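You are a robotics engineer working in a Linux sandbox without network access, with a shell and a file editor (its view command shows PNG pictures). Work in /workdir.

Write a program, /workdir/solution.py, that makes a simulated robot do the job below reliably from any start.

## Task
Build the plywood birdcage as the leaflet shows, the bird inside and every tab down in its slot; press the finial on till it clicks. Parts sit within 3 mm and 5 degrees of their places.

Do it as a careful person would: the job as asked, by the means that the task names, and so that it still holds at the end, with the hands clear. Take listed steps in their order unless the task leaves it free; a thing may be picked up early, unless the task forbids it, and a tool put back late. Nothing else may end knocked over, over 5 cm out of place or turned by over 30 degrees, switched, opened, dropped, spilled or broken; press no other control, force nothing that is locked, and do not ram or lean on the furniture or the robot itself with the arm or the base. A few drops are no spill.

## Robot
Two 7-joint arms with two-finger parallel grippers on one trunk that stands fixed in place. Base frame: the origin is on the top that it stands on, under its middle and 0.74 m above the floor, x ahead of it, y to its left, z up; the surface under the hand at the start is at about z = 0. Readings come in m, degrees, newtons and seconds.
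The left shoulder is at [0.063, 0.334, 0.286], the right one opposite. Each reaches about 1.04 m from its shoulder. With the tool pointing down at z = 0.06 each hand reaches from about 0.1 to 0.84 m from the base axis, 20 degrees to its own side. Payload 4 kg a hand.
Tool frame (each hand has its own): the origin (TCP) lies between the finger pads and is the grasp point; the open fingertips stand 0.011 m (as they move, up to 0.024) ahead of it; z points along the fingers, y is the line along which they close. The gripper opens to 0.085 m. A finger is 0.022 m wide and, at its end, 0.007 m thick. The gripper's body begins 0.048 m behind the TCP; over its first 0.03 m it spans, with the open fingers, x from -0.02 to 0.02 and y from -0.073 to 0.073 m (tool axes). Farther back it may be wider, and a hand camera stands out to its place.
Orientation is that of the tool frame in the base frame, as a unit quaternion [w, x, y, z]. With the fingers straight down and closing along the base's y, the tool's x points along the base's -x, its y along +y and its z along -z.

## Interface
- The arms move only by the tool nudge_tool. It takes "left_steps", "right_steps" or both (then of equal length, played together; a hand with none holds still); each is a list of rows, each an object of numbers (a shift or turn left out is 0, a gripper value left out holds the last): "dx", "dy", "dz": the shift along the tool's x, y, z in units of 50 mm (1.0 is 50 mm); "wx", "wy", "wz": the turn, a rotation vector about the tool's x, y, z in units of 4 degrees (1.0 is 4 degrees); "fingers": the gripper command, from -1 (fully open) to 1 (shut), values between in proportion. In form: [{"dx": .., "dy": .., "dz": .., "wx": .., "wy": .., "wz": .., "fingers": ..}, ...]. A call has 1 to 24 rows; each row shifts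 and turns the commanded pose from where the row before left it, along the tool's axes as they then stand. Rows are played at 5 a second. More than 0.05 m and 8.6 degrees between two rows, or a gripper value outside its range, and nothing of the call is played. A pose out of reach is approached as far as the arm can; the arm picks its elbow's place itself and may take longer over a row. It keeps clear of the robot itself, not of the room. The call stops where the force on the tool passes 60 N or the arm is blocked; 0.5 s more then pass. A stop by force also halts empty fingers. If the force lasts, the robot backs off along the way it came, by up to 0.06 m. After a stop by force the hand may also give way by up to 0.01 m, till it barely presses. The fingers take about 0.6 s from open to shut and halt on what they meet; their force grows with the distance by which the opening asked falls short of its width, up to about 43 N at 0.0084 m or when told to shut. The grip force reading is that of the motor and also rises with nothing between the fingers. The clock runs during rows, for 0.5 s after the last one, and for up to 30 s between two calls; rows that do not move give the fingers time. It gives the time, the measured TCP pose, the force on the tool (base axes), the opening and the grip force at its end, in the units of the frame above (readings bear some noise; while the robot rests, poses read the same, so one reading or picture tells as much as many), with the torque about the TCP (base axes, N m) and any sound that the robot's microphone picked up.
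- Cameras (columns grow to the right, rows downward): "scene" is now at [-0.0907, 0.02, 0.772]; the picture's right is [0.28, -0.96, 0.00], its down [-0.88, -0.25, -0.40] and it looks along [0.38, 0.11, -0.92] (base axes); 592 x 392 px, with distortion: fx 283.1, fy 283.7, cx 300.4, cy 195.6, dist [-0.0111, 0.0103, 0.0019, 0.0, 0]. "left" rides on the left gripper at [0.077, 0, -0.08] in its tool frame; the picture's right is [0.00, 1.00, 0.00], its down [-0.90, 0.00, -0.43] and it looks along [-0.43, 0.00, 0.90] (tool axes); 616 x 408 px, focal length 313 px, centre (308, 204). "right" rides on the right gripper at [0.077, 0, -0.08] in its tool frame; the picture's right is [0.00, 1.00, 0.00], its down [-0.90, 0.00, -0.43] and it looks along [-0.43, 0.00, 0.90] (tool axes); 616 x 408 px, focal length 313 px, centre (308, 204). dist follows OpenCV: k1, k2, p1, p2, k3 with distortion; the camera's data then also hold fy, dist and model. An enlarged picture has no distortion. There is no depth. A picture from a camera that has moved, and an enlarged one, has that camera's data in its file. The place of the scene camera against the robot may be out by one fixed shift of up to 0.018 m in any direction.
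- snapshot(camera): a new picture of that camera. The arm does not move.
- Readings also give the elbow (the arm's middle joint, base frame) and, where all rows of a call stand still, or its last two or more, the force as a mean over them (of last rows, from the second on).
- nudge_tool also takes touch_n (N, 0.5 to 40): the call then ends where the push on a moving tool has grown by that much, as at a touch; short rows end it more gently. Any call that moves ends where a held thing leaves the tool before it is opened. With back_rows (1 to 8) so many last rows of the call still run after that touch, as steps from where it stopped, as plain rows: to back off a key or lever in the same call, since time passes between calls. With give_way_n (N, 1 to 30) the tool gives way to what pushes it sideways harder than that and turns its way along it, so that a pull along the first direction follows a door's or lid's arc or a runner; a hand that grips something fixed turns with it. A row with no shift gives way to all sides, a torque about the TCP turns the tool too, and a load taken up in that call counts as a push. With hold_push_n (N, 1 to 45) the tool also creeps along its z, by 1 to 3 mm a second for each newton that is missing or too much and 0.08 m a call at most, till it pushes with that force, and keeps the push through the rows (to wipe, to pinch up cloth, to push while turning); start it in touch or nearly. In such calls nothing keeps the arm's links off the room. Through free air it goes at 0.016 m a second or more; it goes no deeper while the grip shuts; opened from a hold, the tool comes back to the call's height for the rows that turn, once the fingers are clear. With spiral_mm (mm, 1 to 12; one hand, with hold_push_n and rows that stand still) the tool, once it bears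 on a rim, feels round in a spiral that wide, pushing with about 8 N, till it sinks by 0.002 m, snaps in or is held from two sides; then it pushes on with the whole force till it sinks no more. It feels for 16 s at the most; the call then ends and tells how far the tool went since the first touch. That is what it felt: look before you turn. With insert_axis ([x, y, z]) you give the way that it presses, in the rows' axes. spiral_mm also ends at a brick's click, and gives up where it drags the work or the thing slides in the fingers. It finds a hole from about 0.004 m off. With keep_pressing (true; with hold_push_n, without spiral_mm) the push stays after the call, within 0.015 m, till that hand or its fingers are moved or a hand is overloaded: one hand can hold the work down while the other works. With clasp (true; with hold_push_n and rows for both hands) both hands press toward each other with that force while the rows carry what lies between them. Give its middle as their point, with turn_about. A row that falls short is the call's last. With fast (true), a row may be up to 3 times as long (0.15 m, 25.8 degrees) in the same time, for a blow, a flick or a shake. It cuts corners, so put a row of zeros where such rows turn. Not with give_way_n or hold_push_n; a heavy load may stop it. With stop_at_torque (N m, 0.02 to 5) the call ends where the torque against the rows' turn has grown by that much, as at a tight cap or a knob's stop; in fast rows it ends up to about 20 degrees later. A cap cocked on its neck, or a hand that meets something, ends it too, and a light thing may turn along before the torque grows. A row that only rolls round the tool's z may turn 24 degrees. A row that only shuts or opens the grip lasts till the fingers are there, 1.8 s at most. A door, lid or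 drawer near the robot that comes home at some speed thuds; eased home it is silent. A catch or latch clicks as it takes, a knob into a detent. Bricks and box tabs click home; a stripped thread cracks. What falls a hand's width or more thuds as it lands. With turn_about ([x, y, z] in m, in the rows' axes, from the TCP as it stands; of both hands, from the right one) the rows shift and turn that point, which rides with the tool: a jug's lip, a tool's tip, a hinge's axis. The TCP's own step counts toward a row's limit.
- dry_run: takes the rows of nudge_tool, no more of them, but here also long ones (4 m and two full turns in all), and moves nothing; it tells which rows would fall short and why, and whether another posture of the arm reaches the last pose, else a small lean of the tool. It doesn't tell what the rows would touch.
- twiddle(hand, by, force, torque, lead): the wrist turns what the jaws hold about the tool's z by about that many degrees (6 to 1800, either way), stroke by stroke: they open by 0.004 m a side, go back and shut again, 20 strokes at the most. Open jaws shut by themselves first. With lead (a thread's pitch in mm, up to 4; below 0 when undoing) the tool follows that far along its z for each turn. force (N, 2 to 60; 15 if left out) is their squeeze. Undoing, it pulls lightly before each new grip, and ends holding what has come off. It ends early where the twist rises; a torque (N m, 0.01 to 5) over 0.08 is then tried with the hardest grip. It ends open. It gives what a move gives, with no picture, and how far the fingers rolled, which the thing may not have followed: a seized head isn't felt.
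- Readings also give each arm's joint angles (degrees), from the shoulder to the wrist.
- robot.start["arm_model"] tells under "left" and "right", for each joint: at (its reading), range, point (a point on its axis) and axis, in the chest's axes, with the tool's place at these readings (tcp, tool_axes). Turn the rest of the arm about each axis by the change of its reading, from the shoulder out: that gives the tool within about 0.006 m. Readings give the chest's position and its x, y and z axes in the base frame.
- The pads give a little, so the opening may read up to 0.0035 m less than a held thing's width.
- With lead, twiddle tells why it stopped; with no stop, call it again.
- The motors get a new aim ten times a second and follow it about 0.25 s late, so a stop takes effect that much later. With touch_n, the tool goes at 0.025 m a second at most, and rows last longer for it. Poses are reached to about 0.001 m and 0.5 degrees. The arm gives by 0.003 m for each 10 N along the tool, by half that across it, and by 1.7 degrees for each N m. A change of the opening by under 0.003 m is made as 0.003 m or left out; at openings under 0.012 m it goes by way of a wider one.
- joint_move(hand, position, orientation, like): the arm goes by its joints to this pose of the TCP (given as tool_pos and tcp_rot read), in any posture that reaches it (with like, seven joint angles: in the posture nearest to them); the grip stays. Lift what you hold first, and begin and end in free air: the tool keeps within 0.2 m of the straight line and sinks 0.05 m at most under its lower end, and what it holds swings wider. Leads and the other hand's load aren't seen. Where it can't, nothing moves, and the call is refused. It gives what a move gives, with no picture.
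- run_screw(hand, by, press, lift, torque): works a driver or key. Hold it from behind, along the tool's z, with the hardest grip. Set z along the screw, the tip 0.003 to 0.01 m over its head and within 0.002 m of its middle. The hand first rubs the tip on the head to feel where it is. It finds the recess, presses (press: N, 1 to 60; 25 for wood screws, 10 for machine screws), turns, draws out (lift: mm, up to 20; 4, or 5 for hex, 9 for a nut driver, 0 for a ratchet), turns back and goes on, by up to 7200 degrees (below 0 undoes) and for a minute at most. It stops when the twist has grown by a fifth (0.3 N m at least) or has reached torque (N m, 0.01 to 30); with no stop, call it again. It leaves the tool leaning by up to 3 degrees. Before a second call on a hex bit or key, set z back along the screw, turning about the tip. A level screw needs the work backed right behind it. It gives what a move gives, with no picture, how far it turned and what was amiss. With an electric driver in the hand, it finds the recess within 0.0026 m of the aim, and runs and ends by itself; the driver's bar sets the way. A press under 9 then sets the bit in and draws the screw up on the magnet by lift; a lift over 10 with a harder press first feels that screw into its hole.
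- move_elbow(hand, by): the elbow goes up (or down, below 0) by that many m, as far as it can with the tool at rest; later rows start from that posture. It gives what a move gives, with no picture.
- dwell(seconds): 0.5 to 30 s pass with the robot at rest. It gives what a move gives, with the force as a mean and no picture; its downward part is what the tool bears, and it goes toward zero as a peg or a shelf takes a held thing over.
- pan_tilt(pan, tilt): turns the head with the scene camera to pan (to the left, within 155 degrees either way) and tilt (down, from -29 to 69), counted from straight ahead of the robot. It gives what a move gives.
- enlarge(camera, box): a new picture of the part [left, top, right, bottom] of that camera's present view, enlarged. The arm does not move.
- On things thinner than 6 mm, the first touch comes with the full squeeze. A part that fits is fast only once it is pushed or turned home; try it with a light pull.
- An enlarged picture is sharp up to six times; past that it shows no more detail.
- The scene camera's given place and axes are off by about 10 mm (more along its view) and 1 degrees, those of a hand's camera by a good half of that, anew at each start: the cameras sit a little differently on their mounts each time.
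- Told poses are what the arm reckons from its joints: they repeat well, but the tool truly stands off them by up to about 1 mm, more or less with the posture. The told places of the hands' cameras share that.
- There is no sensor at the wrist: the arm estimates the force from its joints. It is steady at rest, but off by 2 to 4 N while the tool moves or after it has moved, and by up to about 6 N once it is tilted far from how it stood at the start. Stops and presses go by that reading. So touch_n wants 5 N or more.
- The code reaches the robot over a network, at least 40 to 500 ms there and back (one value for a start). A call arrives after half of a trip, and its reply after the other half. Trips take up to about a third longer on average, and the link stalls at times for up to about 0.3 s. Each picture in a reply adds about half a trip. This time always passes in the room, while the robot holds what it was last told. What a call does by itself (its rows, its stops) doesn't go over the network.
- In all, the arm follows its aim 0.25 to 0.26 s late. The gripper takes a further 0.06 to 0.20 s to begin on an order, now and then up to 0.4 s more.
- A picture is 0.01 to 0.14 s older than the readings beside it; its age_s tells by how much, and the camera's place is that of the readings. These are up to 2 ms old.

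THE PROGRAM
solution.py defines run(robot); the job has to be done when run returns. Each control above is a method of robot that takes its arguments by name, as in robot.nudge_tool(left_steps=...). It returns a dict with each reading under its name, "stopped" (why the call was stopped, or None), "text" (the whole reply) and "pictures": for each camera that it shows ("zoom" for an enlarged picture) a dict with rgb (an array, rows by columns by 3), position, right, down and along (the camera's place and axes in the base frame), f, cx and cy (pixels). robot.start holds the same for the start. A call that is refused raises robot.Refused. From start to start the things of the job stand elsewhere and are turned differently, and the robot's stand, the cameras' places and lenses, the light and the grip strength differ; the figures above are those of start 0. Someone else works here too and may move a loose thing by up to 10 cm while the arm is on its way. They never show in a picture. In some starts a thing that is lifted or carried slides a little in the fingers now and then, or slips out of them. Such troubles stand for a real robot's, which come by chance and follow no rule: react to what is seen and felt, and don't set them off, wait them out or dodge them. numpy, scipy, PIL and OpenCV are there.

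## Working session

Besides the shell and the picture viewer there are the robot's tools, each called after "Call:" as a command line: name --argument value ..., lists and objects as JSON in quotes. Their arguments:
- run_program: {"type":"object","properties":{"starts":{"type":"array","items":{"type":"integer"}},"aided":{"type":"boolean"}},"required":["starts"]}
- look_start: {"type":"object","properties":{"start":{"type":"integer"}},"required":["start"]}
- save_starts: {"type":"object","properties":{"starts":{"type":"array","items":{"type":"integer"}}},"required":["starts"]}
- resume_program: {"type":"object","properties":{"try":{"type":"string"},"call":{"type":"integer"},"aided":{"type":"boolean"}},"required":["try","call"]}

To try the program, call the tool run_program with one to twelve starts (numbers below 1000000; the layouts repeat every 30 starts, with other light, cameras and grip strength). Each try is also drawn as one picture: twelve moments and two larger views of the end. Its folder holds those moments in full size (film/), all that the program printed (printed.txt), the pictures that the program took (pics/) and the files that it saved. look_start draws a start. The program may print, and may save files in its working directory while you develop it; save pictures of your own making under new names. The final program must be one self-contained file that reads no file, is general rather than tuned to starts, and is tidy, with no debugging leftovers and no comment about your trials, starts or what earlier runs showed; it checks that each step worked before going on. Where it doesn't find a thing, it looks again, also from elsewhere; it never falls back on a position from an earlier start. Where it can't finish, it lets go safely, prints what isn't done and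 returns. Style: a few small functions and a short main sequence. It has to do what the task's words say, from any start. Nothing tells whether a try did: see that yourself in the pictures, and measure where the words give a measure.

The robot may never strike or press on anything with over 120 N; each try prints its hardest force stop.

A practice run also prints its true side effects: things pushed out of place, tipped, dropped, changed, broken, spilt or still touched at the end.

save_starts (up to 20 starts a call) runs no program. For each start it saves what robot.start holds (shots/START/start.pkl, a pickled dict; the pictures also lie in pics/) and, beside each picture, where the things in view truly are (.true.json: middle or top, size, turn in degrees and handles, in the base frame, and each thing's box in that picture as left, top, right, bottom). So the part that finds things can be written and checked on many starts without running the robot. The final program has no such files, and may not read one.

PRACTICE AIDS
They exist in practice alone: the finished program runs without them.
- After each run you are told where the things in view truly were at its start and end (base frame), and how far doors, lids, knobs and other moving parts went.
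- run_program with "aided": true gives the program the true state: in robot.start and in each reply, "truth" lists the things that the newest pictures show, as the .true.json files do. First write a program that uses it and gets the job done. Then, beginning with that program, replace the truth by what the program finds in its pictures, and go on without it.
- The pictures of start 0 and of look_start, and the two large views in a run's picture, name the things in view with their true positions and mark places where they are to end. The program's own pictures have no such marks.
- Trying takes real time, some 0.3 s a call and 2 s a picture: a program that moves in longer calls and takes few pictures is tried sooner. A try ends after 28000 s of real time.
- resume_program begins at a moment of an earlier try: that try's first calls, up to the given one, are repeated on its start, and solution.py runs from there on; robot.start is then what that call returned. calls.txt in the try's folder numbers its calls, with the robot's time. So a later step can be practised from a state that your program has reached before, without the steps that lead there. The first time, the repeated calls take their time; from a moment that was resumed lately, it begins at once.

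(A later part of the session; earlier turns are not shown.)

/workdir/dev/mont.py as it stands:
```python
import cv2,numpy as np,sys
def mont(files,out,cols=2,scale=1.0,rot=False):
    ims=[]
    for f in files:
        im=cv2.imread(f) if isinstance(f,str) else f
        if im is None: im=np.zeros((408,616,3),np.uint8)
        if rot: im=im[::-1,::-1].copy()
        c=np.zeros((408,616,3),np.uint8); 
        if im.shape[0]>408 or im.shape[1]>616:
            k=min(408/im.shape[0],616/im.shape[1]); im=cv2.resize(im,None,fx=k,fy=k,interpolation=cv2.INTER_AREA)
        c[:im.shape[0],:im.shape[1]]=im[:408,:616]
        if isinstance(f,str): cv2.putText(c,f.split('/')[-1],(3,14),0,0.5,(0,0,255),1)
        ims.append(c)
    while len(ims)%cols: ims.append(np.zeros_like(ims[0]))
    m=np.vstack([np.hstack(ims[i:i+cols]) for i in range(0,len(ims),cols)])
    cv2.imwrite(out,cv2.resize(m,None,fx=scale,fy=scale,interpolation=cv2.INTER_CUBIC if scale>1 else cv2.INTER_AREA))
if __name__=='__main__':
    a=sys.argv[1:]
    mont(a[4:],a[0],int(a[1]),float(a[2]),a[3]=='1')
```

```bash
cd /workdir; sed -n 1,330p dev/s3.py
```

```text
# ---------------------------------------------------------------- finding things

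REGION = np.array([(x, y, 0) for x in (0.08, 0.66) for y in (-0.42, 0.48)])     # where the hands can work
BASES = ("board", "stand", "plinth")


def patches(pic, mask, z):
    """The patches of a mask as rectangles at the level z: pose (long side along y) and area."""
    for contour in cv2.findContours(mask.astype(np.uint8), cv2.RETR_EXTERNAL, cv2.CHAIN_APPROX_NONE)[0]:
        middle, (w, h), angle = cv2.minAreaRect(pic.on_plane(contour[:, 0], z)[:, :2].astype(np.float32))
        yield shift(*middle) @ turn(z=angle + 90 * (w > h)), w * h


def likeness(pic, things, thing):
    """How well the picture shows wood and teal where the thing, with its load, has them: -1 to 1."""
    colour, _, number, firsts = render(pic, things)
    own = np.array([False] + [t.rides_on(thing) for t in things])[np.searchsorted(firsts, number, "right")]
    agreement = np.clip(pic.tint(0, 2) / 0.1, -1, 1) * np.sign(colour[..., 0] - colour[..., 2])
    return agreement[own].sum() / max(1, own.sum())


def best_of(thing, guesses, judge, least=0.0):
    """Puts the thing at each guess, lets `judge` improve and rate it, and keeps the best. Returns its
    rating; if none reaches `least`, the thing stays where it was and the rating is 0."""
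    best = 0.0, thing.pose
    for guess in guesses:
        thing.pose = guess
        rating = judge()
        if rating > max(best[0], least):
            best = rating, thing.pose
    rating, thing.pose = best
    return rating


def lookouts(cell):
    """Ways to take a picture of the table: the scene camera, then the hands' cameras from above."""
    yield cell.overview
    for x, y, yaw in ((0.42, 0.12, 180), (0.42, -0.14, 180), (0.28, 0.12, 0), (0.28, -0.14, 0)):
        hand = cell.hands[y < 0]
        cell.use(hand)
        hand.travel(shift(x, y, 0.32) @ turn(z=yaw) @ DOWN)
        yield hand.look


def find(cell, thing, spot):
    if not any(spot(cell, look, thing) for look in lookouts(cell)):
        raise Trouble(f"the {thing.name} was not found")


def spot_base(cell, look, base):
    """Whether the plinth, the stand or the board shows anywhere in a view of the table."""
    def judge():
        scan(pic, cell.things, base, spread(35, 35, rz=45 if base.name == "plinth" else 12), 5 * MM)
        return scan(pic, cell.things, base, spread(5, 5, rz=4), 2 * MM) * likeness(pic, cell.things, base)
    pic = look(REGION)
    wood = cv2.morphologyEx((np.abs(pic.tint(0, 2)) > 0.14).astype(np.uint8), cv2.MORPH_OPEN, np.ones((5, 5)))
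    area, before = np.prod((base.shape.high - base.shape.low)[:2]), level(base.pose)
    places = [T for T, size in patches(pic, wood, 0.015) if 0.7 * area < size]
    if base.name == "plinth":
        guesses = [T @ turn(z=90 * round(heading((inv(T) @ before)[:, 0]) / 90)) for T in places]
    else:
        guesses = [T @ turn(z=a) for T in places for a in (0, 180)]
    return best_of(base, [before] + guesses, judge, 0.3) > 0


def locate(cell, pic, base, span, wanted=None):
    """Finds a base that stands within `span` of where it was believed. Returns the share of its edges found."""
    def judge():
        scan(pic, cell.things, base, spread(6, 6, rz=3), 1.2 * MM, wanted=wanted)
        return fit(pic, cell.things, base, spread(3, 3, 0.3, 0.03, 0.03, 2), 2.5 * MM, wanted=wanted)
    guesses = [level(base.pose)]
    if span > 10 * MM:
        base.pose = guesses[0]
        scan(pic, cell.things, base, spread(span / MM, span / MM, rz=20), 5 * MM, wanted=wanted)
        guesses, base.pose = guesses + [base.pose], guesses[0]
    return best_of(base, guesses, judge, 0.45)


def calibrate(cell, hand, plinth):
    """Works out where the hand's camera really sits, from views of the plinth from all round."""
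    def misfit(x):
        true = shift(*x[6:8]) @ level(plinth.pose) @ turn(z=x[8] / DEG)
        errors = [amount(inv(true @ shift(z=0.018)) @ told @ motion(x[:6]) @ seen @ shift(z=0.018)) for told, seen in views]
        return np.r_[(errors / spread(1, 1, 1, 0.4, 0.4, 0.4)).ravel(), x[:6] / spread(40, 40, 40, 8, 8, 8)]

    def viewpoint(wrist, aside=0.0):
        poses = [shift(*plinth.pose[:2, 3], 0.17) @ turn(z=yaw) @ DOWN @ shift(0.025, aside) for yaw in range(0, 360, 10)]
        angles, margin = hand.arm.solve(poses)
        return poses[(np.abs(angles[:, 6] - wrist * DEG) + 10 * (margin < 3 * DEG)).argmin()]
    views = []
    cell.use(hand)
    hand.travel(raised(viewpoint(-135)))
    locate(cell, hand.look(), plinth, 0.11)
    for wrist, aside in product((-135, -45, 45, 135), (-0.06, 0.06)):
        hand.travel(viewpoint(wrist, aside), lift=False)
        pic = hand.look(plinth.extent(20 * MM))
        scan(pic, cell.things, plinth, spread(25, 25, 15, rz=3), 3 * MM)
        if min(fit(pic, cell.things, plinth, spread(20, 20, 20, 2, 2, 2), reach) for reach in (5 * MM, 2 * MM)) > 0.5:
            views.append((pic.pose, inv(pic.pose) @ plinth.pose))
        plinth.pose = level(plinth.pose)
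    if len(views) < 6:
        raise Trouble(f"the {hand.side} camera lost sight of the plinth")
    result = least_squares(misfit, np.zeros(9), x_scale=MM)
    if np.abs(result.fun).max() > 2:
        raise Trouble(f"the {hand.side} camera's views of the plinth disagree")
    hand.mount = hand.mount @ motion(result.x[:6])
    plinth.pose = shift(*result.x[6:8]) @ plinth.pose @ turn(z=result.x[8] / DEG)


def align_overview(cell, plinth):
    """Shifts the scene camera so that it shows the plinth where the hands found it."""
    true = plinth.pose
    if not spot_base(cell, cell.overview, plinth) or norm((true - plinth.pose)[:3, 3]) > 0.05:
        raise Trouble("the scene camera and the hands disagree about the plinth")
    change = shift(*(true - plinth.pose)[:3, 3])
    for name in BASES:
        cell.named(name).pose = change @ cell.named(name).pose
    cell.correction, plinth.pose = change @ cell.correction, true


def map_clutter(cell, pic):
    """Maps whatever else stands on the table: for each place, how far it lies inside such a thing (below 0: outside)."""
    def largest(mask):
        labels = cv2.connectedComponents(mask.astype(np.uint8), connectivity=4)[1]
        return labels == np.bincount(labels[mask > 0]).argmax()
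    shade = np.log(cv2.GaussianBlur(pic.rgb.mean(2), (0, 0), 1) + 10)
    table = largest(cv2.erode((np.hypot(*np.gradient(shade)) < 0.018).astype(np.uint8), np.ones((3, 3))))
    known = cv2.dilate(((render(pic, cell.things)[1] > 0) | (pic.yellow > 0.5)).astype(np.uint8), np.ones((9, 9)))
    free = largest(cv2.dilate(table | known, np.ones((7, 7)))).astype(np.uint8)
    axes = np.arange(0, 0.75, 3 * MM), np.arange(-0.5, 0.55, 3 * MM)
    places = np.dstack(np.meshgrid(*axes, [0], indexing="ij"))
    free = sample(free, pic.pixels(apply(inv(pic.pose), places)), cv2.INTER_NEAREST)
    depth = (distance_transform_edt(1 - free) - distance_transform_edt(free)) * 3 * MM
    cell.clutter = RegularGridInterpolator(axes, depth, bounds_error=False, fill_value=-1)


def ground(cell, place):
    """The height of the table, or of the base that stands at this place."""
    for base in map(cell.named, BASES):
        if (np.abs(apply(inv(base.pose), place)[:2]) < base.shape.high[:2]).all():
            return base.shape.high[2]
    return 0.0


LYING = shift(-0.002) @ turn(y=96) @ shift(-0.0088, 0, -0.0116)     # the finial on its side, over the origin


def under(cell, finial):
    """The frame on the ground in which the finial lies."""
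    place = apply(finial.pose, np.array([0.003, 0, 0.014]))
    return shift(*place[:2], ground(cell, place)) @ turn(z=heading(finial.pose[:, 2]))


def locate_finial(cell, pic, finial, span):
    """Finds the lying finial within `span` of where it was believed. Returns the share of its edges found."""
    def roughly():
        return scan(pic, cell.things, finial, spread(5, 5, rz=25), 1 * MM, under(cell, finial))

    def closely():
        scan(pic, cell.things, finial, spread(4, 4, rz=8), 0.7 * MM, under(cell, finial))
        return fit(pic, cell.things, finial, spread(3, 3, 0.05, 0, 0.3, 10), 1.5 * MM, under(cell, finial))
    here = under(cell, finial)
    if span > 10 * MM:
        places = [T[:3, 3] for T, size in patches(pic, pic.yellow > 0.5, here[2, 3] + 0.009)
                  if 150e-6 < size < 1200e-6 and norm((T - here)[:2, 3]) < span and cell.clutter(T[:2, 3]) < 0.011]
        guesses = [shift(*p[:2], ground(cell, p)) @ turn(z=yaw) @ LYING for p in places for yaw in range(0, 360, 45)]
        if not best_of(finial, guesses, roughly, 0.6):
            return 0.0
    return best_of(finial, [under(cell, finial) @ LYING], closely, 0.5)


def spot_finial(cell, look, finial):
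    """Whether the finial lies anywhere in a view of the table. The leaflet's drawings of it count as clutter."""
    pic, before = look(REGION), (finial.base, finial.local)
    for T, size in patches(pic, pic.yellow > 0.5, 0.009):
        if 100e-6 < size < 1200e-6 and cell.clutter(T[:2, 3]) < 0.011:
            finial.put(None, shift(*T[:2, 3], ground(cell, T[:3, 3])) @ LYING)
            if locate_finial(cell, look(finial.extent(0.03)), finial, 0.025):
                return True
    finial.base, finial.local = before
    return False


def sight(cell, hand, thing, span):
    """Looks for a thing that is not held, with whatever it stands on. Returns the picture."""
    pic, root = hand.look(None if span > 10 * MM else thing.extent(30 * MM)), thing.root
    if not (locate_finial if root.name == "finial" else locate)(cell, pic, root, span):
        raise Trouble(f"the {root.name} is not where it was")
    return pic


# ---------------------------------------------------------------- choosing a grip

@dataclass
class Handling:
    """How a kind of part is held and put in. Lengths are in millimetres, in the part's frame."""
    grips: list                 # tool poses, the best first
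    width: float                # between the fingers
    turns: tuple                # degrees about the upright by which the seated part may be turned
    pegs: list                  # the points that enter the seat first
    play: tuple                 # how far they may be off, along x and y
    depth: float                # how far the part then sinks
    clear: float                # the height at which it is clear of its seat
    beside: tuple               # a place beside the seat where it comes to rest
    aside: tuple = (0, 0, 0)    # where the tool goes, in its own frame, to see the seat past the part
    proud: float = 2.2          # how far it may stand proud of its seat when it is let go
    stands: bool = False        # whether it stands on a flat top between open fingers


def pinches(places, leans):
    return [shift(x * MM, 0, z * MM) @ turn(y=lean) @ turn(z=flip) @ DOWN
            for lean in leans for x, z in places for flip in (0, 180)]


TIP = fingertip(0.018)
WALL = Handling(pinches([(0, 87)], (0, 12, -12)) + pinches([(0, 87), (20, 87), (-20, 87)], (24, -24, 36, -36)),
                4, (0, 180), [(-21, 0, -13), (21, 0, -13)], (0.6, 0.45), 13, 13, (6, 6, 13), stands=True)
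ARCH = Handling(pinches([(0, 52)], (0, 12, -12)),
                4, (0, 180), [(-41.5, 0, -5), (41.5, 0, -5)], (0.6, 0.35), 5, 5, (0, 8, 5), stands=True)
HANDLING = {
    "bird": Handling(pinches([(0, 58)], (0, 12, -12)), 6, (0,), [(0, 0, -9)], (0.4, 0.4), 9, 9, (6, 6, 9)),
    "door": WALL,
    "side": WALL,
    "roof frame": Handling([turn(z=a) @ shift(0, 0.04, 0.0185) @ turn(z=flip) @ DOWN
                            for a in (0, 90, 180, 270) for flip in (0, 180)], 28, (0, 180),
                           np.c_[np.vstack(fourfold(np.array([(20, 42)]))), np.zeros(4)], (0.4, 0.4), 7, 7, (6, 6, 7), (0, 110, 0)),
    "slotted arch": ARCH,
    "spiked arch": replace(ARCH, grips=pinches([(18, 46), (-18, 46)], (0,)), clear=20, beside=(0, 42, 5)),
    "finial": Handling([shift(z=0.013) @ turn(y=90 + pitch) @ turn(z=180) @ shift(z=deep * MM - TIP)
                        for pitch, deep in ((0, 5.8), (8, 4.5), (-8, 7))], 18, range(0, 360, 10),
                       [(0, 0, 0)], (0.4, 0.4), 9, 9, (38, 38, -48), (0, 0, -110), proud=5),
}
LAYING = replace(HANDLING["finial"], turns=(0,), aside=(0, 0, 0), grips=[      # the finial, only to lay it elsewhere
    inv(LYING) @ shift(-0.007, 0, 0.003) @ turn(y=lean) @ shift(-0.011 * lean / 40) @ turn(z=flip) @ DOWN @ shift(z=-TIP)
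    for lean in (0, 20, -20, 40, -40) for flip in (0, 180)])


@dataclass
class Job:
    """A part, its seat on another, and the way chosen to put it there."""
    part: Thing
    base: Thing
    seat: np.ndarray
    guide: list                 # the things by which the seat is sighted
    how: Handling = None
    hand: Hand = None
    grip: np.ndarray = None
    tried: list = field(default_factory=list)

    def __post_init__(self):
        self.how = self.how or HANDLING[self.part.name]
        self.opening = (self.how.width + 14) * MM
        self.home = Thing(self.part.name, self.part.base, self.part.local)

    @property
    def held(self):
        return self.hand is not None and self.part.base is self.hand.tool

    def goal(self, height=0.0):
        """The part's pose so many millimetres over its seat."""
        return shift(z=height * MM) @ self.base.pose @ self.seat

    def over(self, height):
        """The tool's pose that holds the part there."""
        return self.goal(height) @ inv(self.part.local)

    def aside(self, grip):
        """The tool's way aside; across the fingers it leads to the side where the part sticks out."""
        x, y, z = np.array(self.how.aside) * MM
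        return shift(x, y * np.sign(inv(grip)[1, 3]), z)


def hand_balls(gap):
    """Balls (x, y, z, radius) in the tool's frame that fill the fingers, the body, the camera and the wrist."""
    g, tip = gap / 2 / MM, fingertip(gap) / MM
    finger = [(x, g + 3.5, tip - z, 3.5) for x in (-7.5, 0, 7.5) for z in (3.5, 10)]
    finger += [(0, g + 7, tip - 18, 10), (0, g + 11, tip - 34, 13), (0, g + 20, tip - 55, 17), (0, 50, -63, 22)]
    half = finger + [(0, 20, -63, 22), (77, 28, -88, 23)]
    wrist = [(77, 0, -88, 23)] + [(0, 0, z, 48) for z in range(-115, -330, -40)]
    return np.array(half + [(x, -y, z, r) for x, y, z, r in half] + wrist) * MM


def room(cell, job, poses):
    """For each tool pose, the least distance of the hand's balls from other things, in radii."""
    balls = hand_balls(job.opening)
    centres = np.array([apply(T, balls[:, :3]) for T in poses])
    columns = [np.zeros(2)] + [hand.arm.point[1, :2] for hand in cell.hands]
    distance = np.min([centres[..., 2]] + [norm(centres[..., :2] - column, axis=2) - 0.075 for column in columns], 0)
    for thing in cell.things[len(cell.hands):]:
        local, shape = apply(inv(thing.pose), centres), thing.shape
        if thing.name in BASES:
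            distance = np.minimum(distance, norm(local - local.clip(shape.low, shape.high), axis=2))
        elif thing is not job.part:
            distance = np.minimum(distance, shape.tree.query(local, distance_upper_bound=0.08)[0])
    if job.part.name == "finial":      # the clutter is taken to be no steeper than a leaning leaflet
        depth = cell.clutter(centres[..., :2])
        above = np.maximum(-depth, (centres[..., 2] - 0.016 - 1.3 * depth) / np.hypot(1, 1.3))
        distance = np.minimum(distance, np.maximum(above, (0.9 if job.how is LAYING else 0) * balls[:, 3]))
    return (distance / balls[:, 3]).min(1)


def merit(cell, job, hand, poses, aside=np.eye(4)):
    """How well a hand reaches each tool pose and the way there: 1 at best, below 0 where it can't."""
    way = [change(T) for T in (*poses, *np.array(poses) @ aside) for change in (np.copy, raised)]
    reach = hand.arm.solve(way)[1].reshape(2, -1, 2).min((0, 2))
    return np.minimum(np.minimum((reach - 3 * DEG) / (15 * DEG), (room(cell, job, poses) - 0.85) / 0.3), 1)


def options(cell, job, pose):
    """Ways to take the part from this pose to its seat, as (rating, hand, number of the grip, turn of the seat)."""
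    grips, found = job.how.grips, []
    choices = list(product(range(len(grips)), job.how.turns))
    for hand in cell.hands:
        taking = merit(cell, job, hand, [pose @ grip for grip in grips])
        placing = merit(cell, job, hand, [job.goal() @ turn(z=a) @ grips[k] for k, a in choices],
                        np.array([job.aside(grips[k]) for k, _ in choices]))
        for (k, a), m in zip(choices, placing):
            bonus = 0.1 * (hand is cell.working) - 0.15 * np.sqrt(k // 2) - 0.15 * job.tried.count((hand, k))
            if min(taking[k], m) > 0:
                found.append((min(taking[k], m) + 0.1 * m + bonus, hand, k, a))
    return found


def plan(cell, job):
    """Chooses the hand, the grip and the turn of the seat. Returns whether there is any that will do."""
    found = options(cell, job, job.part.pose)
    if found:
        _, job.hand, k, a = max(found, key=lambda option: option[0])
```

```bash
cd /workdir; sed -n 330,650p dev/s3.py; cat dev/hook.py; cat dev/mk.sh dev/main.py dev/lg.sh dev/off.py
```

```text
        _, job.hand, k, a = max(found, key=lambda option: option[0])
        job.grip, job.seat = job.how.grips[k], job.seat @ turn(z=a)
        job.tried.append((job.hand, k))
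    return bool(found)


# ---------------------------------------------------------------- handling the parts

def grasp(job):
    """Goes the last way down to the part, grips it and lifts it a little."""
    hand, part, grip = job.hand, job.part, job.grip
    hand.go(part.pose @ grip, step=8 * MM, touch_n=8)
    hand.fingers(0)
    if not -3.5 < hand.gap / MM - job.how.width < 1.5:
        raise Trouble(f"the {part.name} was missed")
    part.put(hand.tool, hand.pose @ motion(amount(inv(hand.pose) @ part.pose @ grip) * [1, 0, 1, 0, 1, 0]) @ inv(grip))
    hand.go(shift(z=0.04) @ hand.pose, step=8 * MM)


def pick(cell, job):
    """Looks at the part from high up and from close by, and takes it."""
    hand, part, grip, planned = job.hand, job.part, job.grip, job.part.pose
    cell.use(hand)
    hand.fingers(job.opening)
    hand.travel(raised(part.pose @ grip))
    sight(cell, hand, part, 0.12)
    if norm((part.pose - planned)[:3, 3]) > 0.02 and not any(o[1] is hand and job.how.grips[o[2]] is grip
                                                             for o in options(cell, job, part.pose)):
        raise Trouble(f"the {part.name} has been moved")
    hand.travel(raised(part.pose @ grip))
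    hand.go(shift(z=0.045) @ part.pose @ grip)
    pic = sight(cell, hand, part, 6 * MM)
    if part.base:
        scan(pic, cell.things, part, spread(5, 5, rz=5) if part.name == "roof frame" else spread(rx=3, ry=2), 0.8 * MM)
        if fit(pic, cell.things, part, spread(0.5, 0.5, 0.3, 0.5, 0.5, 0.5), 1.5 * MM) < 0.4:
            part.put(job.home.base, job.home.pose)
            raise Trouble(f"the {part.name} is not in its place")
    else:
        job.home.pose = part.pose
    hand.go(shift(z=0.04) @ part.pose @ grip, within=1.2 * MM)
    grasp(job)


def set_down(job, base, pose, opening):
    """Lowers the held part till it rests on a flat top, at about this pose, and opens the fingers."""
    hand, goal = job.hand, pose @ job.grip
    hand.travel(raised(goal))
    hand.go(shift(z=0.05) @ goal, step=0.02, touch_n=10)
    hand.move(shift(z=-0.003) @ goal, step=2.5 * MM, touch_n=8)
    hand.fingers(opening)
    job.part.put(base, pose)


def resting_place(job):
    """Where the part can be set down: a part that stands goes beside its old slot."""
    return job.home.pose @ (shift(0, 0.012, job.how.depth * MM) if job.how.stands else np.eye(4))


def regrip(cell, job):
    """Stands the part up between the open fingers, and takes it afresh."""
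    job.hand.travel(raised(resting_place(job) @ job.grip))
    sight(cell, job.hand, job.home, 0.12)
    set_down(job, job.home.base, resting_place(job), 0.012)
    scan(job.hand.look(job.part.extent(15 * MM)), cell.things, job.part, spread(x=8), 0.4 * MM)
    grasp(job)


def lay_elsewhere(cell, job):
    """Lays the finial on the board in such a way that a hand can take it as it has to be held."""
    board, finial = cell.named("board"), job.part
    for y, yaw in product((0.09, 0.03), range(0, 360, 30)):
        move = Job(finial, board, shift(0, y, board.shape.high[2]) @ turn(z=yaw) @ LYING, [], LAYING)
        if max([option[0] for option in options(cell, job, move.goal())], default=0) > 0.6 and plan(cell, move):
            job.hand = move.hand
            pick(cell, move)
            set_down(move, None, move.goal(), move.opening)
            move.hand.go(raised(move.hand.pose), step=0.02)
            return find(cell, finial, spot_finial)


def lower(job, height, force):
    """Lets the held part straight down till it touches, at most to 6 mm under `height`. Returns
    its height over its seat, in millimetres."""
    def now():
        return (job.part.pose - job.goal())[2, 3] / MM
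    job.hand.move(shift(z=(height - 6 - now()) * MM) @ job.hand.pose, step=2.5 * MM, touch_n=force)
    return now()


def feel_slide(job):
    """Sets the held part down beside its seat, to feel how far it has slid in the fingers."""
    hand, part, (x, y, height) = job.hand, job.part, job.how.beside
    outward = -1 if inv(job.seat)[1, 3] > 0 else 1
    hand.go(job.goal(job.how.clear + 28) @ shift(x * MM, outward * y * MM) @ inv(part.local), step=0.02, touch_n=10)
    slide = lower(job, height, 7) - height - 0.5
    if slide < -5:
        raise Trouble(f"the {part.name} met nothing beside its seat")
    part.pose = shift(z=-slide * MM) @ part.pose
    hand.go(shift(z=0.012) @ hand.pose)
    if job.how.stands and norm((part.local @ job.grip)[:3, 3]) > 11 * MM:
        raise Trouble(f"the {part.name} has slid far in the fingers")


def sight_seat(cell, job):
    """Measures the seat in a picture that shows the part as well. Returns the picture."""
    pic = job.hand.look(np.vstack([thing.extent(10 * MM) for thing in (job.part, *job.guide)]))
    if not locate(cell, pic, job.base.root, 5 * MM, job.guide):
        raise Trouble(f"the {job.base.root.name} is not where it was")
    return pic


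def measure_hanging(cell, job):
    """Measures the seat, and how the part hangs in the fingers."""
    hand, part = job.hand, job.part
    feel_slide(job)
    hand.go(job.over(job.how.clear + 12) @ job.aside(job.grip), step=0.02)
    pic, frame = sight_seat(cell, job), shift(*(hand.pose - part.pose)[:3, 3]) @ part.pose
    scan(pic, cell.things, part, spread(3, ry=3), 0.4 * MM, frame)
    fit(pic, cell.things, part, spread(0.5, 0.2, 0.05, 0.2, 0.5, 0.2), 0.8 * MM, frame)


def measure_standing(cell, job):
    """Stands the finial on a corner of the roof, where it rights itself, measures it there and takes it again."""
    hand, part, roof = job.hand, job.part, cell.named("roof frame")
    ways = [roof.pose[:3, :3] @ apply(turn(z=a), np.array(job.how.beside) * MM) for a in (0, 90, 180, 270)]
    set_down(job, roof, shift(*min(ways, key=lambda way: way @ hand.pose[:3, 2])) @ job.goal(), job.opening)
    pic = sight_seat(cell, job)
    fit(pic, cell.things, roof.root, spread(3, 3, 3, 0.5, 0.5, 1), 1.5 * MM, job.base.pose, job.guide)
    fit(pic, cell.things, job.base, spread(0.2, 0.1), 1 * MM)
    if scan(pic, cell.things, part, spread(10, 4), 0.5 * MM) < 0.5:
        raise Trouble("the finial does not stand on the roof")
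    fit(pic, cell.things, part, spread(1, 1), 0.8 * MM)
    grasp(job)
    hand.go(shift(z=0.04) @ hand.pose, step=0.02)
    scan(hand.look(part.extent(12 * MM)), cell.things, part, spread(z=10), 0.5 * MM)


def settle(job, height, offset):
    """Brings the held part's pegs over their seat. The arm moves in steps of about a millimetre, so
    this tries neighbouring steps till one is near enough."""
    hand, pegs, play = job.hand, np.array(job.how.pegs) * MM, np.array(job.how.play) * MM
    goal = job.goal(height) @ shift(*np.array(offset) * MM)
    for k in range(14):
        error = inv(goal) @ job.part.pose
        miss, twist = apply(error, pegs) - pegs, amount(error)[3:]
        if (np.abs(miss[:, :2]) < play * (1 + 0.12 * k)).all() and abs(miss[:, 2].mean()) < 1.2 * MM and norm(twist) < 0.8 * DEG:
            return
        back = np.r_[-miss.mean(0), -twist * (np.abs(twist) > 0.3 * DEG)]
        if norm(back[:3]) < 1.2 * MM:
            back[:3] = 0.7 * back[:3] + np.r_[0.6 * play * (np.cos(2.4 * k), np.sin(2.4 * k)), 0]
        about = goal @ shift(*pegs.mean(0) + miss.mean(0))
        if hand.move(about @ motion(back) @ inv(about) @ hand.pose, step=5 * MM, touch_n=6):
            return


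def insert(cell, job):
    """Carries the held part to its seat, lines it up and lets it down; where it misses, it tries close by."""
    hand, how, aside = job.hand, job.how, job.aside(job.grip)
    cell.use(hand)
    hand.travel(raised(job.over(0) @ aside))
    if is_level(hand.pose):
        hand.go(job.over(how.clear + 25) @ aside, step=0.02)
    sight(cell, hand, job.base, 0.12)
    hand.travel(raised(job.over(0) @ aside))
    for offset in [(0, 0), (0, 0), (0, 1), (0, -1), (1.2, 0), (-1.2, 0), (2.2, 0), (-2.2, 0)]:
        (measure_standing if is_level(hand.pose) else measure_hanging)(cell, job)
        hand.go(job.over(how.clear + 8), step=0.02)
        for height in sorted({how.clear, how.depth}, reverse=True):
            settle(job, height + 4, offset)
        if any(lower(job, 0, force) < how.proud for force in (7, 12)):
            hand.fingers(job.opening)
            job.part.put(job.base, job.goal())
            return hand.go(shift(z=0.05) @ hand.pose, step=0.02)
        hand.go(shift(z=(how.clear + 5) * MM) @ hand.pose, step=5 * MM)
    raise Trouble(f"the {job.part.name} does not go in")


def press(cell, job):
    """Presses the finial down with the side of the shut fingers till it clicks."""
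    hand, above = job.hand, job.goal(38) @ job.grip @ shift(z=0.006)
    for force in (15, 22, 30):
        if not cell.clicked:
            hand.fingers(0)
            hand.go(above, step=0.02, touch_n=10)
            hand.move(shift(z=-0.02) @ above, step=2.5 * MM, touch_n=force)
            hand.go(above, step=0.02)
    hand.fingers(job.opening)


def sits_right(cell, job):
    """Looks from aside whether the part sits in its seat as it should."""
    hand, part, start = job.hand, job.part, job.goal(70) @ job.grip
    views = [start @ shift(0, 0, -0.1)] if is_level(start) else [start @ shift(y=y) for y in (-0.07, 0.07)]
    hand.go(start, views[hand.arm.solve(views)[1].argmax()])
    pic, part.pose = hand.look(np.vstack([job.base.extent(8 * MM), part.extent(12 * MM)])), job.goal()
    locate(cell, pic, part.root, 4 * MM, [t for t in cell.things if t.rides_on(job.base) and t is not part])
    scan(pic, cell.things, part, spread(z=job.how.depth), 0.5 * MM)
    share = fit(pic, cell.things, part, spread(0.3, 0.2, 1, 0.7, 0.7, 3 if part.name == "bird" else 0.3), 1.5 * MM)
    error = amount(inv(job.goal()) @ part.pose)
    seated = share > 0.35 and abs(error[2]) < 2 * MM and norm(error[3:]) < 3.5 * DEG
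    if seated:
        part.pose = job.goal()
    return seated


def finish(cell, job):
    """Presses the part home if it is the finial. Returns whether the job is done."""
    if job.part.name == "finial":
        press(cell, job)
    return sits_right(cell, job) and (cell.clicked or job.part.name != "finial")


def put_in(cell, job):
    """Takes a job on from wherever it stands."""
    part = job.part
    if part.base is job.base:
        cell.use(job.hand)
        job.hand.travel(raised(job.goal() @ job.grip @ job.aside(job.grip)))
        sight(cell, job.hand, job.base, 0.12)
        if finish(cell, job):
            return
    if not job.held:
        if part.base is None:
            find(cell, part, spot_finial)
            if not options(cell, job, part.pose):
                lay_elsewhere(cell, job)
        if not plan(cell, job):
            raise Trouble(f"no hand can take the {part.name} and put it in")
        pick(cell, job)
    cell.clicked = False
    insert(cell, job)
    if not finish(cell, job):
        raise Trouble(f"the {part.name} does not sit right")


def regroup(cell, job):
    """After a step has failed: sees to the grip, gets the hands out of the way and finds the bases afresh."""
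    hand = cell.working
    if job and job.held:
        hand.fingers(0)
        if hand.gap / MM < job.how.width - 3.2:
            at_seat = job.part.name != "finial" and hand.off(job.goal() @ job.grip) < 0.025
            job.part.put(*((job.base, job.goal()) if at_seat else (job.home.base, job.home.pose)))
    if job and not job.held:
        hand.fingers(max(hand.gap, job.opening))
    hand.go(raised(hand.pose), step=0.02)
    for name in BASES:
        spot_base(cell, cell.overview, cell.named(name))
    if job and job.held and job.how.stands:
        regrip(cell, job)


def persist(cell, step, *arguments, job=None):
    """Does a step, in several attempts if need be."""
    for attempt in range(8):
        try:
            if attempt:
                regroup(cell, job)
            return step(cell, *arguments)
        except Trouble as trouble:
            print(f"Setback: {trouble}.")
    raise Trouble("too many setbacks")


def withdraw(cell, jobs):
    """Sets down whatever is held, and parks the hands."""
    for job in jobs:
        if job.held:
            set_down(job, job.home.base, resting_place(job), job.opening)
    for hand in cell.hands:
        hand.park()


# ---------------------------------------------------------------- the job

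def unpack(cell):
    """Sets up the models of the kit as it comes. Returns the leaflet's steps."""
    board, stand, plinth = (cell.add(name, None, shift(x=-1) @ turn(z=-90)) for name in BASES)
    walls = [cell.add("side" if k else "door", stand, shift(0, -0.09 + 0.06 * k, 0.018)) for k in range(4)]
    bird, roof, slotted, spiked = (cell.add(name, board, shift(*np.array(place) * MM)) for name, place in (
        ("bird", (-25, 7.5, 14)), ("roof frame", (0, -82.5, 22)),
        ("slotted arch", (0, 62.5, 14)), ("spiked arch", (0, 122.5, 14))))
    return [Job(bird, plinth, shift(z=0.018), [plinth]),
            *(Job(wall, plinth, turn(z=a) @ shift(0, -0.042, 0.018), [plinth]) for wall, a in zip(walls, (0, 90, 270, 180))),
            Job(roof, plinth, shift(z=0.108), walls),
            Job(slotted, roof, shift(z=0.006), [roof]),
            Job(spiked, roof, shift(z=0.006) @ turn(z=90), [roof]),
            Job(cell.add("finial", None, shift(x=-1)), spiked, shift(z=0.048), [roof, slotted, spiked])]


def survey(cell):
    """Finds the kit, and gets the three cameras to agree with the arms."""
    plinth = cell.named("plinth")
    for hand in cell.hands:
        persist(cell, lambda _: hand.swing(PARKED))
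    for name in BASES:
        persist(cell, find, cell.named(name), spot_base)
    for hand in cell.hands:
        persist(cell, calibrate, hand, plinth)
    persist(cell, align_overview, plinth)
    map_clutter(cell, cell.overview(REGION))


def run(robot):
    cell = Cell(robot)
    jobs = unpack(cell)
    try:
        survey(cell)
        while jobs:
            persist(cell, put_in, jobs[0], job=jobs[0])
            print(f"The {jobs.pop(0).part.name} is in.")
    except Trouble as trouble:
        print(f"Stopped: {trouble}. Not done: {', '.join(job.part.name for job in jobs)}.")
    try:
        withdraw(cell, jobs)
    except Trouble as trouble:
        print(f"The hands could not be withdrawn: {trouble}.")


# ================================================================ development hooks (not in the final program)
import sys as _sys, pickle as _pickle, time as _time, os as _os, copyreg as _copyreg
_LOG = open('log.txt', 'w', buffering=1) if 'OFFLINE' not in globals() else _sys.stdout
_S = dict(calls=0, pic=0, cell=None, clock=0, truth=None, depth=0, ov={})
def _log(*a): print('%3d %5.0f' % (_S['calls'], _S['clock']), '  ' * _S['depth'], *a, file=_LOG)
def _v(v): return '[' + ' '.join('%.2f' % x for x in v) + ']'
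def _a(T): return _v(amount(T) / spread(1, 1, 1, 1, 1, 1))
def _p(T): return _v(np.r_[T[:3, 3] * 1000, Rotation.from_matrix(T[:3, :3]).as_euler('xyz', degrees=True)])
def _overlay(pic, things, wanted):
    im = np.clip(pic.rgb[..., ::-1], 0, 255).astype(np.uint8).copy() if pic.n not in _S['ov'] else _S['ov'][pic.n]
    pts, along, step = visible_edges(pic, things, wanted)
    if len(pts):
        at, across = edge_pixels(pic, apply(inv(pic.pose), pts), along @ pic.pose[:3, :3])
        for u, o in zip(at, find_edges(pic.showing(wanted[0]), at, across, step, 2.5)):
            cv2.circle(im, (int(u[0]*16), int(u[1]*16)), 10, (0,255,0) if abs(o) < 1.2 else (0,0,255), -1, cv2.LINE_AA, 4)
    _S['ov'] = {pic.n: im}
    cv2.imwrite('ov%03d.jpg' % pic.n, im)
_call = Cell.call
def _call2(self, control, **kw):
    _S['calls'] += 1; _S['cell'] = self
    r = _call(self, control, **kw)
    _S['clock'] = r.get('clock', _S['clock']); _S['truth'] = r.get('truth', _S['truth'])
    extra = [l for l in r['text'].split('\n') if not l.startswith(('left', 'right', 'clock', 'chest', 'head pan'))] if control != 'enlarge' else []
    if [l for l in extra if 'changed by as much' not in l]: _log('!', control, ' | '.join(l[:130] for l in extra if 'changed by as much' not in l), [r.get(h + '_contact_force') for h in ('left', 'right') if h + '_steps' in kw], [k for k in r if k.startswith('sound')])
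    return r
Cell.call = _call2
_picture = Cell.picture
def _picture2(self, *a):
    pic = _picture(self, *a); pic.n = _S['calls']; cv2.imwrite('ov%03d.jpg' % pic.n, pic.rgb[..., ::-1].astype(np.uint8)); return pic
Cell.picture = _picture2
def _dump(pic, things, thing, name):
    if getattr(pic, 'dumped', 0) < 4:
        pic.dumped = getattr(pic, 'dumped', 0) + 1; cv2.imwrite('raw%03d.png' % pic.n, pic.rgb[..., ::-1].astype(np.uint8)) if pic.dumped == 1 else 0
        _pickle.dump(dict(pic={k: v for k, v in pic.__dict__.items() if k != 'rgb'}, thing=things.index(thing), gaps=[h.gap for h in _S['cell'].hands],
                          things=[(t.name, things.index(t.base) if t.base else None, t.local) for t in things]), open('st%03d_%d.pkl' % (pic.n, pic.dumped), 'wb'))
_scan, _fit = scan, fit
def scan(pic, things, thing, span, tolerance, frame=None, wanted=None):
    _dump(pic, things, thing, 'scan'); b = thing.pose; r = _scan(pic, things, thing, span, tolerance, frame, wanted)
    _S['last'] = pic, things, wanted or [t for t in things if t.rides_on(thing)]
    if not _S.get('quiet'): _log('scan', thing.name, '%.2f' % r, _a(inv(b) @ thing.pose))
    return r
def fit(pic, things, thing, slack, reach=2 * MM, frame=None, wanted=None):
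    _dump(pic, things, thing, 'fit'); b = thing.pose; r = _fit(pic, things, thing, slack, reach, frame, wanted)
    if not _S.get('quiet'):
        _log('fit ', thing.name, '%.2f' % r, _a(inv(b) @ thing.pose), '->', _p(thing.pose)); _overlay(pic, things, wanted or [t for t in things if t.rides_on(thing)])
    return r
_best_of = best_of
def best_of(thing, guesses, judge, least=0.0):
    q = _S.get('quiet'); _S['quiet'] = 1; L = []; b = thing.pose; _S['last'] = None
    r = _best_of(thing, guesses, lambda: (L.append(judge()), L[-1])[1], least); _S['quiet'] = q
    _log('best', thing.name, _v(sorted(L)[::-1][:4]), 'moved %.1f' % (1000 * norm((b - thing.pose)[:3, 3])), _p(thing.pose))
    if _S['last']: _overlay(*_S['last'])
    return r
_NAMES = {'door': 'cage door', 'side': 'cage side', 'bird': 'yellow bird', 'finial': 'yellow finial', 'plinth': 'cage plinth'}
def _truth(part):
    L = [t for t in _S['truth'] or [] if t['name'] == _NAMES.get(part.name, part.name)]
    if not L: return ''
    c = apply(part.pose, (part.shape.low + part.shape.high) / 2); t = min(L, key=lambda t: norm(t['centre'] - c))
    return 'TRUE %s-est %s yaw %s tilt %s' % (part.name, _v((t['centre'] - c) * 1000), t.get('yaw'), t.get('tilt'))
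def _wrap(name, after=None):
    if name not in globals(): return
    f = globals()[name]
    def g(*a, **k):
        _log(name, *[x.name if isinstance(x, Thing) else x.part.name if isinstance(x, Job) else x.side if isinstance(x, Hand) else x for x in a if isinstance(x, (Thing, Job, Hand, int, float, tuple))])
        _S['depth'] += 1; c = _S['calls']
        try: r = f(*a, **k)
        except Trouble as e: _log('TROUBLE', e); raise
        finally: _S['depth'] -= 1
        if after: _log('  =', after(r, *a), 'calls', _S['calls'] - c)
        return r
    globals()[name] = g
def _wrap1(name, after):
    f = globals()[name]
    def g(*a, **k):
        c = _S['calls']; r = f(*a, **k); _log(name, after(r, *a), 'calls', _S['calls'] - c); return r
    globals()[name] = g
_J = lambda h: np.degrees(h.angles).round().astype(int).tolist()
_wrap('calibrate', lambda r, cell, hand, pl: _a(hand.mount) + _p(pl.pose) + _truth(pl))
_wrap1('plan', lambda r, cell, job: '%s %s %s seat %s' % (job.part.name, job.hand.side, job.tried[-1][1], _p(job.seat)) if r else 'NONE')
_wrap('grasp', lambda r, job: 'gap %s inhand %s J %s %s' % (job.hand.gap, _a(job.part.local @ job.grip), _J(job.hand), _truth(job.part)))
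_wrap1('settle', lambda r, job, height, off: str(off) + _a(inv(job.goal(height)) @ job.part.pose))
_wrap1('lower', lambda r, job, height, force: '%s %s %s %s' % (force, _a(inv(job.goal()) @ job.part.pose), job.hand.cell.reply[job.hand.side + '_contact_force'], _truth(job.part)))
for _n in ('measure_hanging', 'measure_standing'): _wrap1(_n, lambda r, cell, job: 'inhand %s J %s %s' % (_a(job.part.local @ job.grip), _J(job.hand), _truth(job.part)))
_wrap1('sits_right', lambda r, cell, job: str(r) + _truth(job.part))
for _n in ('pick', 'insert', 'spot_finial', 'regroup', 'regrip', 'set_down', 'lay_elsewhere', 'press', 'hand_over', 'find_fallen', 'withdraw'): _wrap(_n)

def _save(cell, jobs, k):
    T = cell.things; ix = lambda t: T.index(t) if t else None
    _pickle.dump(dict(calls=_S['calls'], k=k, things=[(t.name, ix(t.base), t.local) for t in T], seats=[j.seat for j in jobs],
                      start=_S['start'], corr=[h.mount for h in cell.hands], scene=cell.correction, clutter=cell.clutter,
                      working=cell.hands.index(cell.working)), open('job%d.pkl' % k, 'wb'))
    _log('SAVED job', k, 'at call', _S['calls'])
def _load(robot, path):
    d = _pickle.load(open(path, 'rb')); now = robot.start
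    class R: start = d['start']
    cell = Cell(R); cell.robot = robot; _S.update(calls=d['calls'], start=d['start'], cell=cell)
    cell.reply = now if 'left_tool_pos' in now else robot.dwell(seconds=0.5)
    for h, c in zip(cell.hands, d['corr']): h.mount = c; h.update()
    jobs = unpack(cell)
    for t, (name, b, local) in list(zip(cell.things, d['things']))[2:]: t.base, t.local = None if b is None else cell.things[b], local
    for j, s in zip(jobs, d['seats']): j.seat = s
    cell.correction, cell.clutter, cell.working = d['scene'], d['clutter'], cell.hands[d['working']]
    return cell, jobs, d['k']
#!/bin/bash
# usage: mk.sh [resume pickle] [last]
cd /workdir; cat dev/s1.py dev/s2.py dev/s3.py dev/hook.py dev/main.py > solution.py
if [ -n "$1" ] && [ "$1" != "-" ]; then echo "RESUME = '/workdir/$1'" >> solution.py; else echo "RESUME = None" >> solution.py; fi
echo "LAST = ${2:-9}" >> solution.py; python3 -m py_compile solution.py


def run(robot):
    if RESUME:
        cell, jobs, first = _load(robot, RESUME)
    else:
        _S['start'] = robot.start
        cell, first = Cell(robot), 0
        jobs = unpack(cell)
        survey(cell)
    try:
            if first <= k < LAST:
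                _save(cell, jobs, k)
                persist(cell, put_in, job, job=job)
        print('ALL DONE', cell.clicked)
    except Trouble as e:
        print('FAILED', job.part.name, e)
    withdraw(cell, jobs)
#!/bin/bash
# lg.sh RUNDIR FROM TO [pattern to drop]
awk -v a=$2 -v b=$3 '$1>=a && $1<=b' $1/log.txt | grep -vE "${4:-scan (plinth|stand|board)|settle (left|right)|check_grip|SAVED|changed \[}" | sed -e 's/  */ /g; s/\([[ ]\)-\?0\.00\b/\10/g' | cut -c1-210
import sys,pickle,time,json,glob
for f in('s1','s2','s3','ov'): exec(open(f'/workdir/dev/{f}.py').read())
def load(run,n,k=1):
    R=glob.glob(f'/workdir/runs/{run:03d}_*')[0]
    d=pickle.load(open(f'{R}/st{n:03d}_{k}.pkl','rb'))
    pic=Picture.__new__(Picture); pic.__dict__.update(d['pic']); pic.rgb=cv2.imread(f'{R}/raw{n:03d}.png')[...,::-1].astype(np.float32).copy()
    T=[Thing(nm,None,l,gripper_shape(round(d['gaps'][i],3)) if i<2 else None) for i,(nm,b,l) in enumerate(d['things'])]
    for t,(nm,b,l) in zip(T,d['things']): t.base=None if b is None else T[b]
    return pic,T,T[d['thing']]
def A(T): return (amount(T)/spread(1,1,1,1,1,1)).round(2).tolist()
sys.path.insert(0,'/workdir/dev'); from mont import mont
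def load(R,n,k=1):
    R=glob.glob(f'/workdir/runs/{R:03d}_*')[0] if isinstance(R,int) else f'/workdir/runs/{R}'
    d=pickle.load(open(f'{R}/st{n:03d}_{k}.pkl','rb'))
    pic=Picture.__new__(Picture); pic.__dict__.update(d['pic']); pic.rgb=cv2.imread(f'{R}/raw{n:03d}.png')[...,::-1].astype(np.float32).copy()
    T=[Thing(nm,None,l,gripper_shape(round(d['gaps'][i],3)) if i<2 else None) for i,(nm,b,l) in enumerate(d['things'])]
    for t,(nm,b,l) in zip(T,d['things']): t.base=None if b is None else T[b]
    return pic,T,T[d['thing']]
```

```bash
cd /workdir; dev/lg.sh runs/032_start8 250 300; ls runs/032_start8 | head -5; tail -5 runs/032_start8/printed.txt
```

```text
250 481 settle (0, 0)[0.09 0.26 0.29 -0.13 -0.24 -0.15] calls 1
251 484 lower 7 [-0.01 1.06 -0.03 -0.04 0 -0.15] [-0.4, 0.6, 1.9] TRUE spiked arch-est [-0.30 0.29 -0.40] yaw 172.0 tilt 0 calls 1
255 488 best plinth [0.74] moved 0.6 [306.91 79.76 0.76 -0.01 0 -98.44]
255 488 scan spiked arch 0.59 [0 0 0.50 0 0 0]
255 488 fit spiked arch 0.86 [0.46 -0.09 -0.21 0.15 -0.11 0.05] -> [306.48 79.92 115.05 0.15 -0.12 171.61]
255 488 sits_right TrueTRUE spiked arch-est [0.07 0.24 -0.76] yaw 172.0 tilt 0 calls 2
255 488 spot_finial finial
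263 506 best finial [0.97 0.77 0.56 0.55] moved 1.4 [515.08 -234.52 9.96 -180.00 84.00 -173.75]
263 506 best finial [0.97] moved 1.3 [515.96 -235.41 9.98 179.99 83.95 -168.27]
263 506 lay_elsewhere finial
263 506 plan finial right 1 seat [-12.62 90.00 23.96 180.00 84.00 180.00] calls 0
263 506 pick finial
267 515 best finial [0.87 0.84 0.75 0.67] moved 6.9 [514.14 -228.76 9.96 180.00 84.00 -171.67]
267 515 best finial [0.52] moved 2.0 [512.34 -227.80 9.97 -180.00 83.99 -176.42]
270 519 best finial [0.53] moved 3.4 [513.88 -230.82 9.96 180.00 83.99 -169.26]
271 520 grasp finial
272 522 TROUBLE the right hand was stopped (stopped in row 6 (right hand): the force on the tool changed by as much as was asked; the commanded pose now lies on the row's line, as far along as the tool got)
272 522 TROUBLE the right hand was stopped (stopped in row 6 (right hand): the force on the tool changed by as much as was asked; the commanded pose now lies on the row's line, as far along as the tool got)
272 522 TROUBLE the right hand was stopped (stopped in row 6 (right hand): the force on the tool changed by as much as was asked; the commanded pose now lies on the row's line, as far along as the tool got)
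272 522 regroup finial
277 532 best board [0.72 0.72 0.71] moved 5.7 [238.19 -136.10 0 0 0 -66.71]
279 535 best stand [0.96 0.96 0.95 0.22] moved 2.0 [236.29 237.15 0 0 0 86.84]
281 539 best plinth [0.67 0.66 0.09 0.08] moved 3.8 [308.70 83.02 0 0 0 -98.05]
281 539 spot_finial finial
285 546 best finial [0.98 0.78 0.56 0.56] moved 1.3 [515.07 -234.43 9.96 -180.00 84.00 -173.75]
285 546 best finial [0.93] moved 1.3 [515.91 -235.45 9.98 179.98 83.95 -167.72]
285 546 lay_elsewhere finial
285 546 plan finial right 1 seat [-12.62 90.00 23.96 180.00 84.00 180.00] calls 0
285 546 pick finial
289 554 best finial [0.84 0.84 0.67 0.58] moved 5.9 [514.20 -229.77 9.96 180.00 84.00 -171.67]
289 554 best finial [0.55] moved 1.8 [512.39 -229.85 9.96 180.00 84.00 -171.94]
292 558 best finial [0.50] moved 0.0 [512.39 -229.85 9.96 180.00 84.00 -171.94]
292 558 TROUBLE the finial is not where it was
292 558 TROUBLE the finial is not where it was
292 558 regroup finial
297 568 best board [0.72 0.72 0.70] moved 1.0 [237.77 -135.14 0 0 0 -66.71]
299 571 best stand [0.96 0.96 0.96 0.16] moved 0.0 [236.29 237.15 0 0 0 86.84]
calls.txt
film
film.png
job0.pkl
job1.pkl
Setback: the finial is not where it was.
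Setback: the finial is not where it was.
Setback: the finial is not where it was.
Setback: the finial is not where it was.
FAILED finial too many setbacks
```

```bash
cd /workdir; for s in 6 8 9 13 16 24; do echo == $s; grep -nE "left the tool|thud|slid|TROUBLE" runs/032_start$s/log.txt | cut -c1-170 | head -14; done
```

```text
== 6
269:274   494    ! nudge_tool heard: thud | stopped in row 6 (right hand): the held thing left the tool; the commanded pose is now the measured one [[1.9, 0.7, -2.8]] []
270:274   494    TROUBLE a part slipped out of the right hand
333:381   701      TROUBLE the right hand was stopped (stopped in row 4 (right hand): the arm was blocked (hand on something outside); the commanded pose is now the measu
334:381   701    TROUBLE the right hand was stopped (stopped in row 4 (right hand): the arm was blocked (hand on something outside); the commanded pose is now the measure
367:408   749    TROUBLE the finial is not where it was
== 8
265:272   522        TROUBLE the right hand was stopped (stopped in row 6 (right hand): the force on the tool changed by as much as was asked; the commanded pose now lies
266:272   522      TROUBLE the right hand was stopped (stopped in row 6 (right hand): the force on the tool changed by as much as was asked; the commanded pose now lies o
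267:272   522    TROUBLE the right hand was stopped (stopped in row 6 (right hand): the force on the tool changed by as much as was asked; the commanded pose now lies on 
281:292   558      TROUBLE the finial is not where it was
282:292   558    TROUBLE the finial is not where it was
306:333   645    TROUBLE the finial is not where it was
318:357   690    TROUBLE the finial is not where it was
331:385   747    TROUBLE the finial is not where it was
343:408   794    TROUBLE the finial is not where it was
356:435   847    TROUBLE the finial is not where it was
369:463   900    TROUBLE the finial is not where it was
== 9
216:214   406    ! nudge_tool stopped in row 4 (left hand): the held thing left the tool; the commanded pose is now the measured one [[-0.2, 1.2, 0.2]] []
217:214   406    TROUBLE a part slipped out of the left hand
== 13
74: 72   159    ! nudge_tool heard: thud | stopped in row 5 (right hand): the held thing left the tool; the commanded pose is now the measured one [[-0.2, 1.3, 0.1]] []
75: 72   159    TROUBLE a part slipped out of the right hand
87: 89   191    TROUBLE the bird is not in its place
99:106   223    TROUBLE the bird is not in its place
111:123   256    TROUBLE the bird is not in its place
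123:139   288    TROUBLE the bird is not in its place
135:159   327    TROUBLE the bird is not in its place
147:178   364    TROUBLE the bird is not in its place
159:197   401    TROUBLE the bird is not in its place
== 16
123:115   248    TROUBLE the side has slid far in the fingers
207:224   463      ! nudge_tool stopped in row 6 (left hand): the held thing left the tool; the commanded pose is now the measured one [[2.2, 0.1, -0.1]] []
208:224   463      TROUBLE a part slipped out of the left hand
209:224   463    TROUBLE a part slipped out of the left hand
302:336   675      ! nudge_tool heard: thud | stopped in row 7 (left hand): the held thing left the tool; the commanded pose is now the measured one [[0.4, -1.6, 2.0]] []
303:336   675      TROUBLE a part slipped out of the left hand
304:336   675    TROUBLE a part slipped out of the left hand
== 24
144:133   244    ! nudge_tool stopped in row 1 (right hand): the held thing left the tool; the commanded pose is now the measured one [[0.0, 2.5, 1.1]] []
145:133   244    TROUBLE a part slipped out of the right hand
330:367   629    TROUBLE the spiked arch does not go in
417:483   818    TROUBLE the spiked arch does not go in
504:601  1007    TROUBLE the spiked arch does not go in
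510:609  1026      ! nudge_tool heard: thud | stopped in row 21 (right hand): the held thing left the tool; the commanded pose is now the measured one [[0.3, 0.7, 1.9]] [
511:609  1026      TROUBLE a part slipped out of the right hand
512:609  1026    TROUBLE a part slipped out of the right hand
524:622  1046    TROUBLE the spiked arch is not in its place
536:634  1068    TROUBLE the spiked arch is not in its place
548:647  1091    TROUBLE the spiked arch is not in its place
560:658  1112    TROUBLE the spiked arch is not in its place
```

```bash
cd /workdir/runs/032_start8; python3 ../../dev/mont.py /tmp/m.png 2 1 0 ov263.jpg ov267.jpg ov270.jpg ov292.jpg; ls ov26*.jpg ov27*.jpg
```

```text
ov260.jpg
ov263.jpg
ov267.jpg
ov270.jpg
ov277.jpg
ov279.jpg
```

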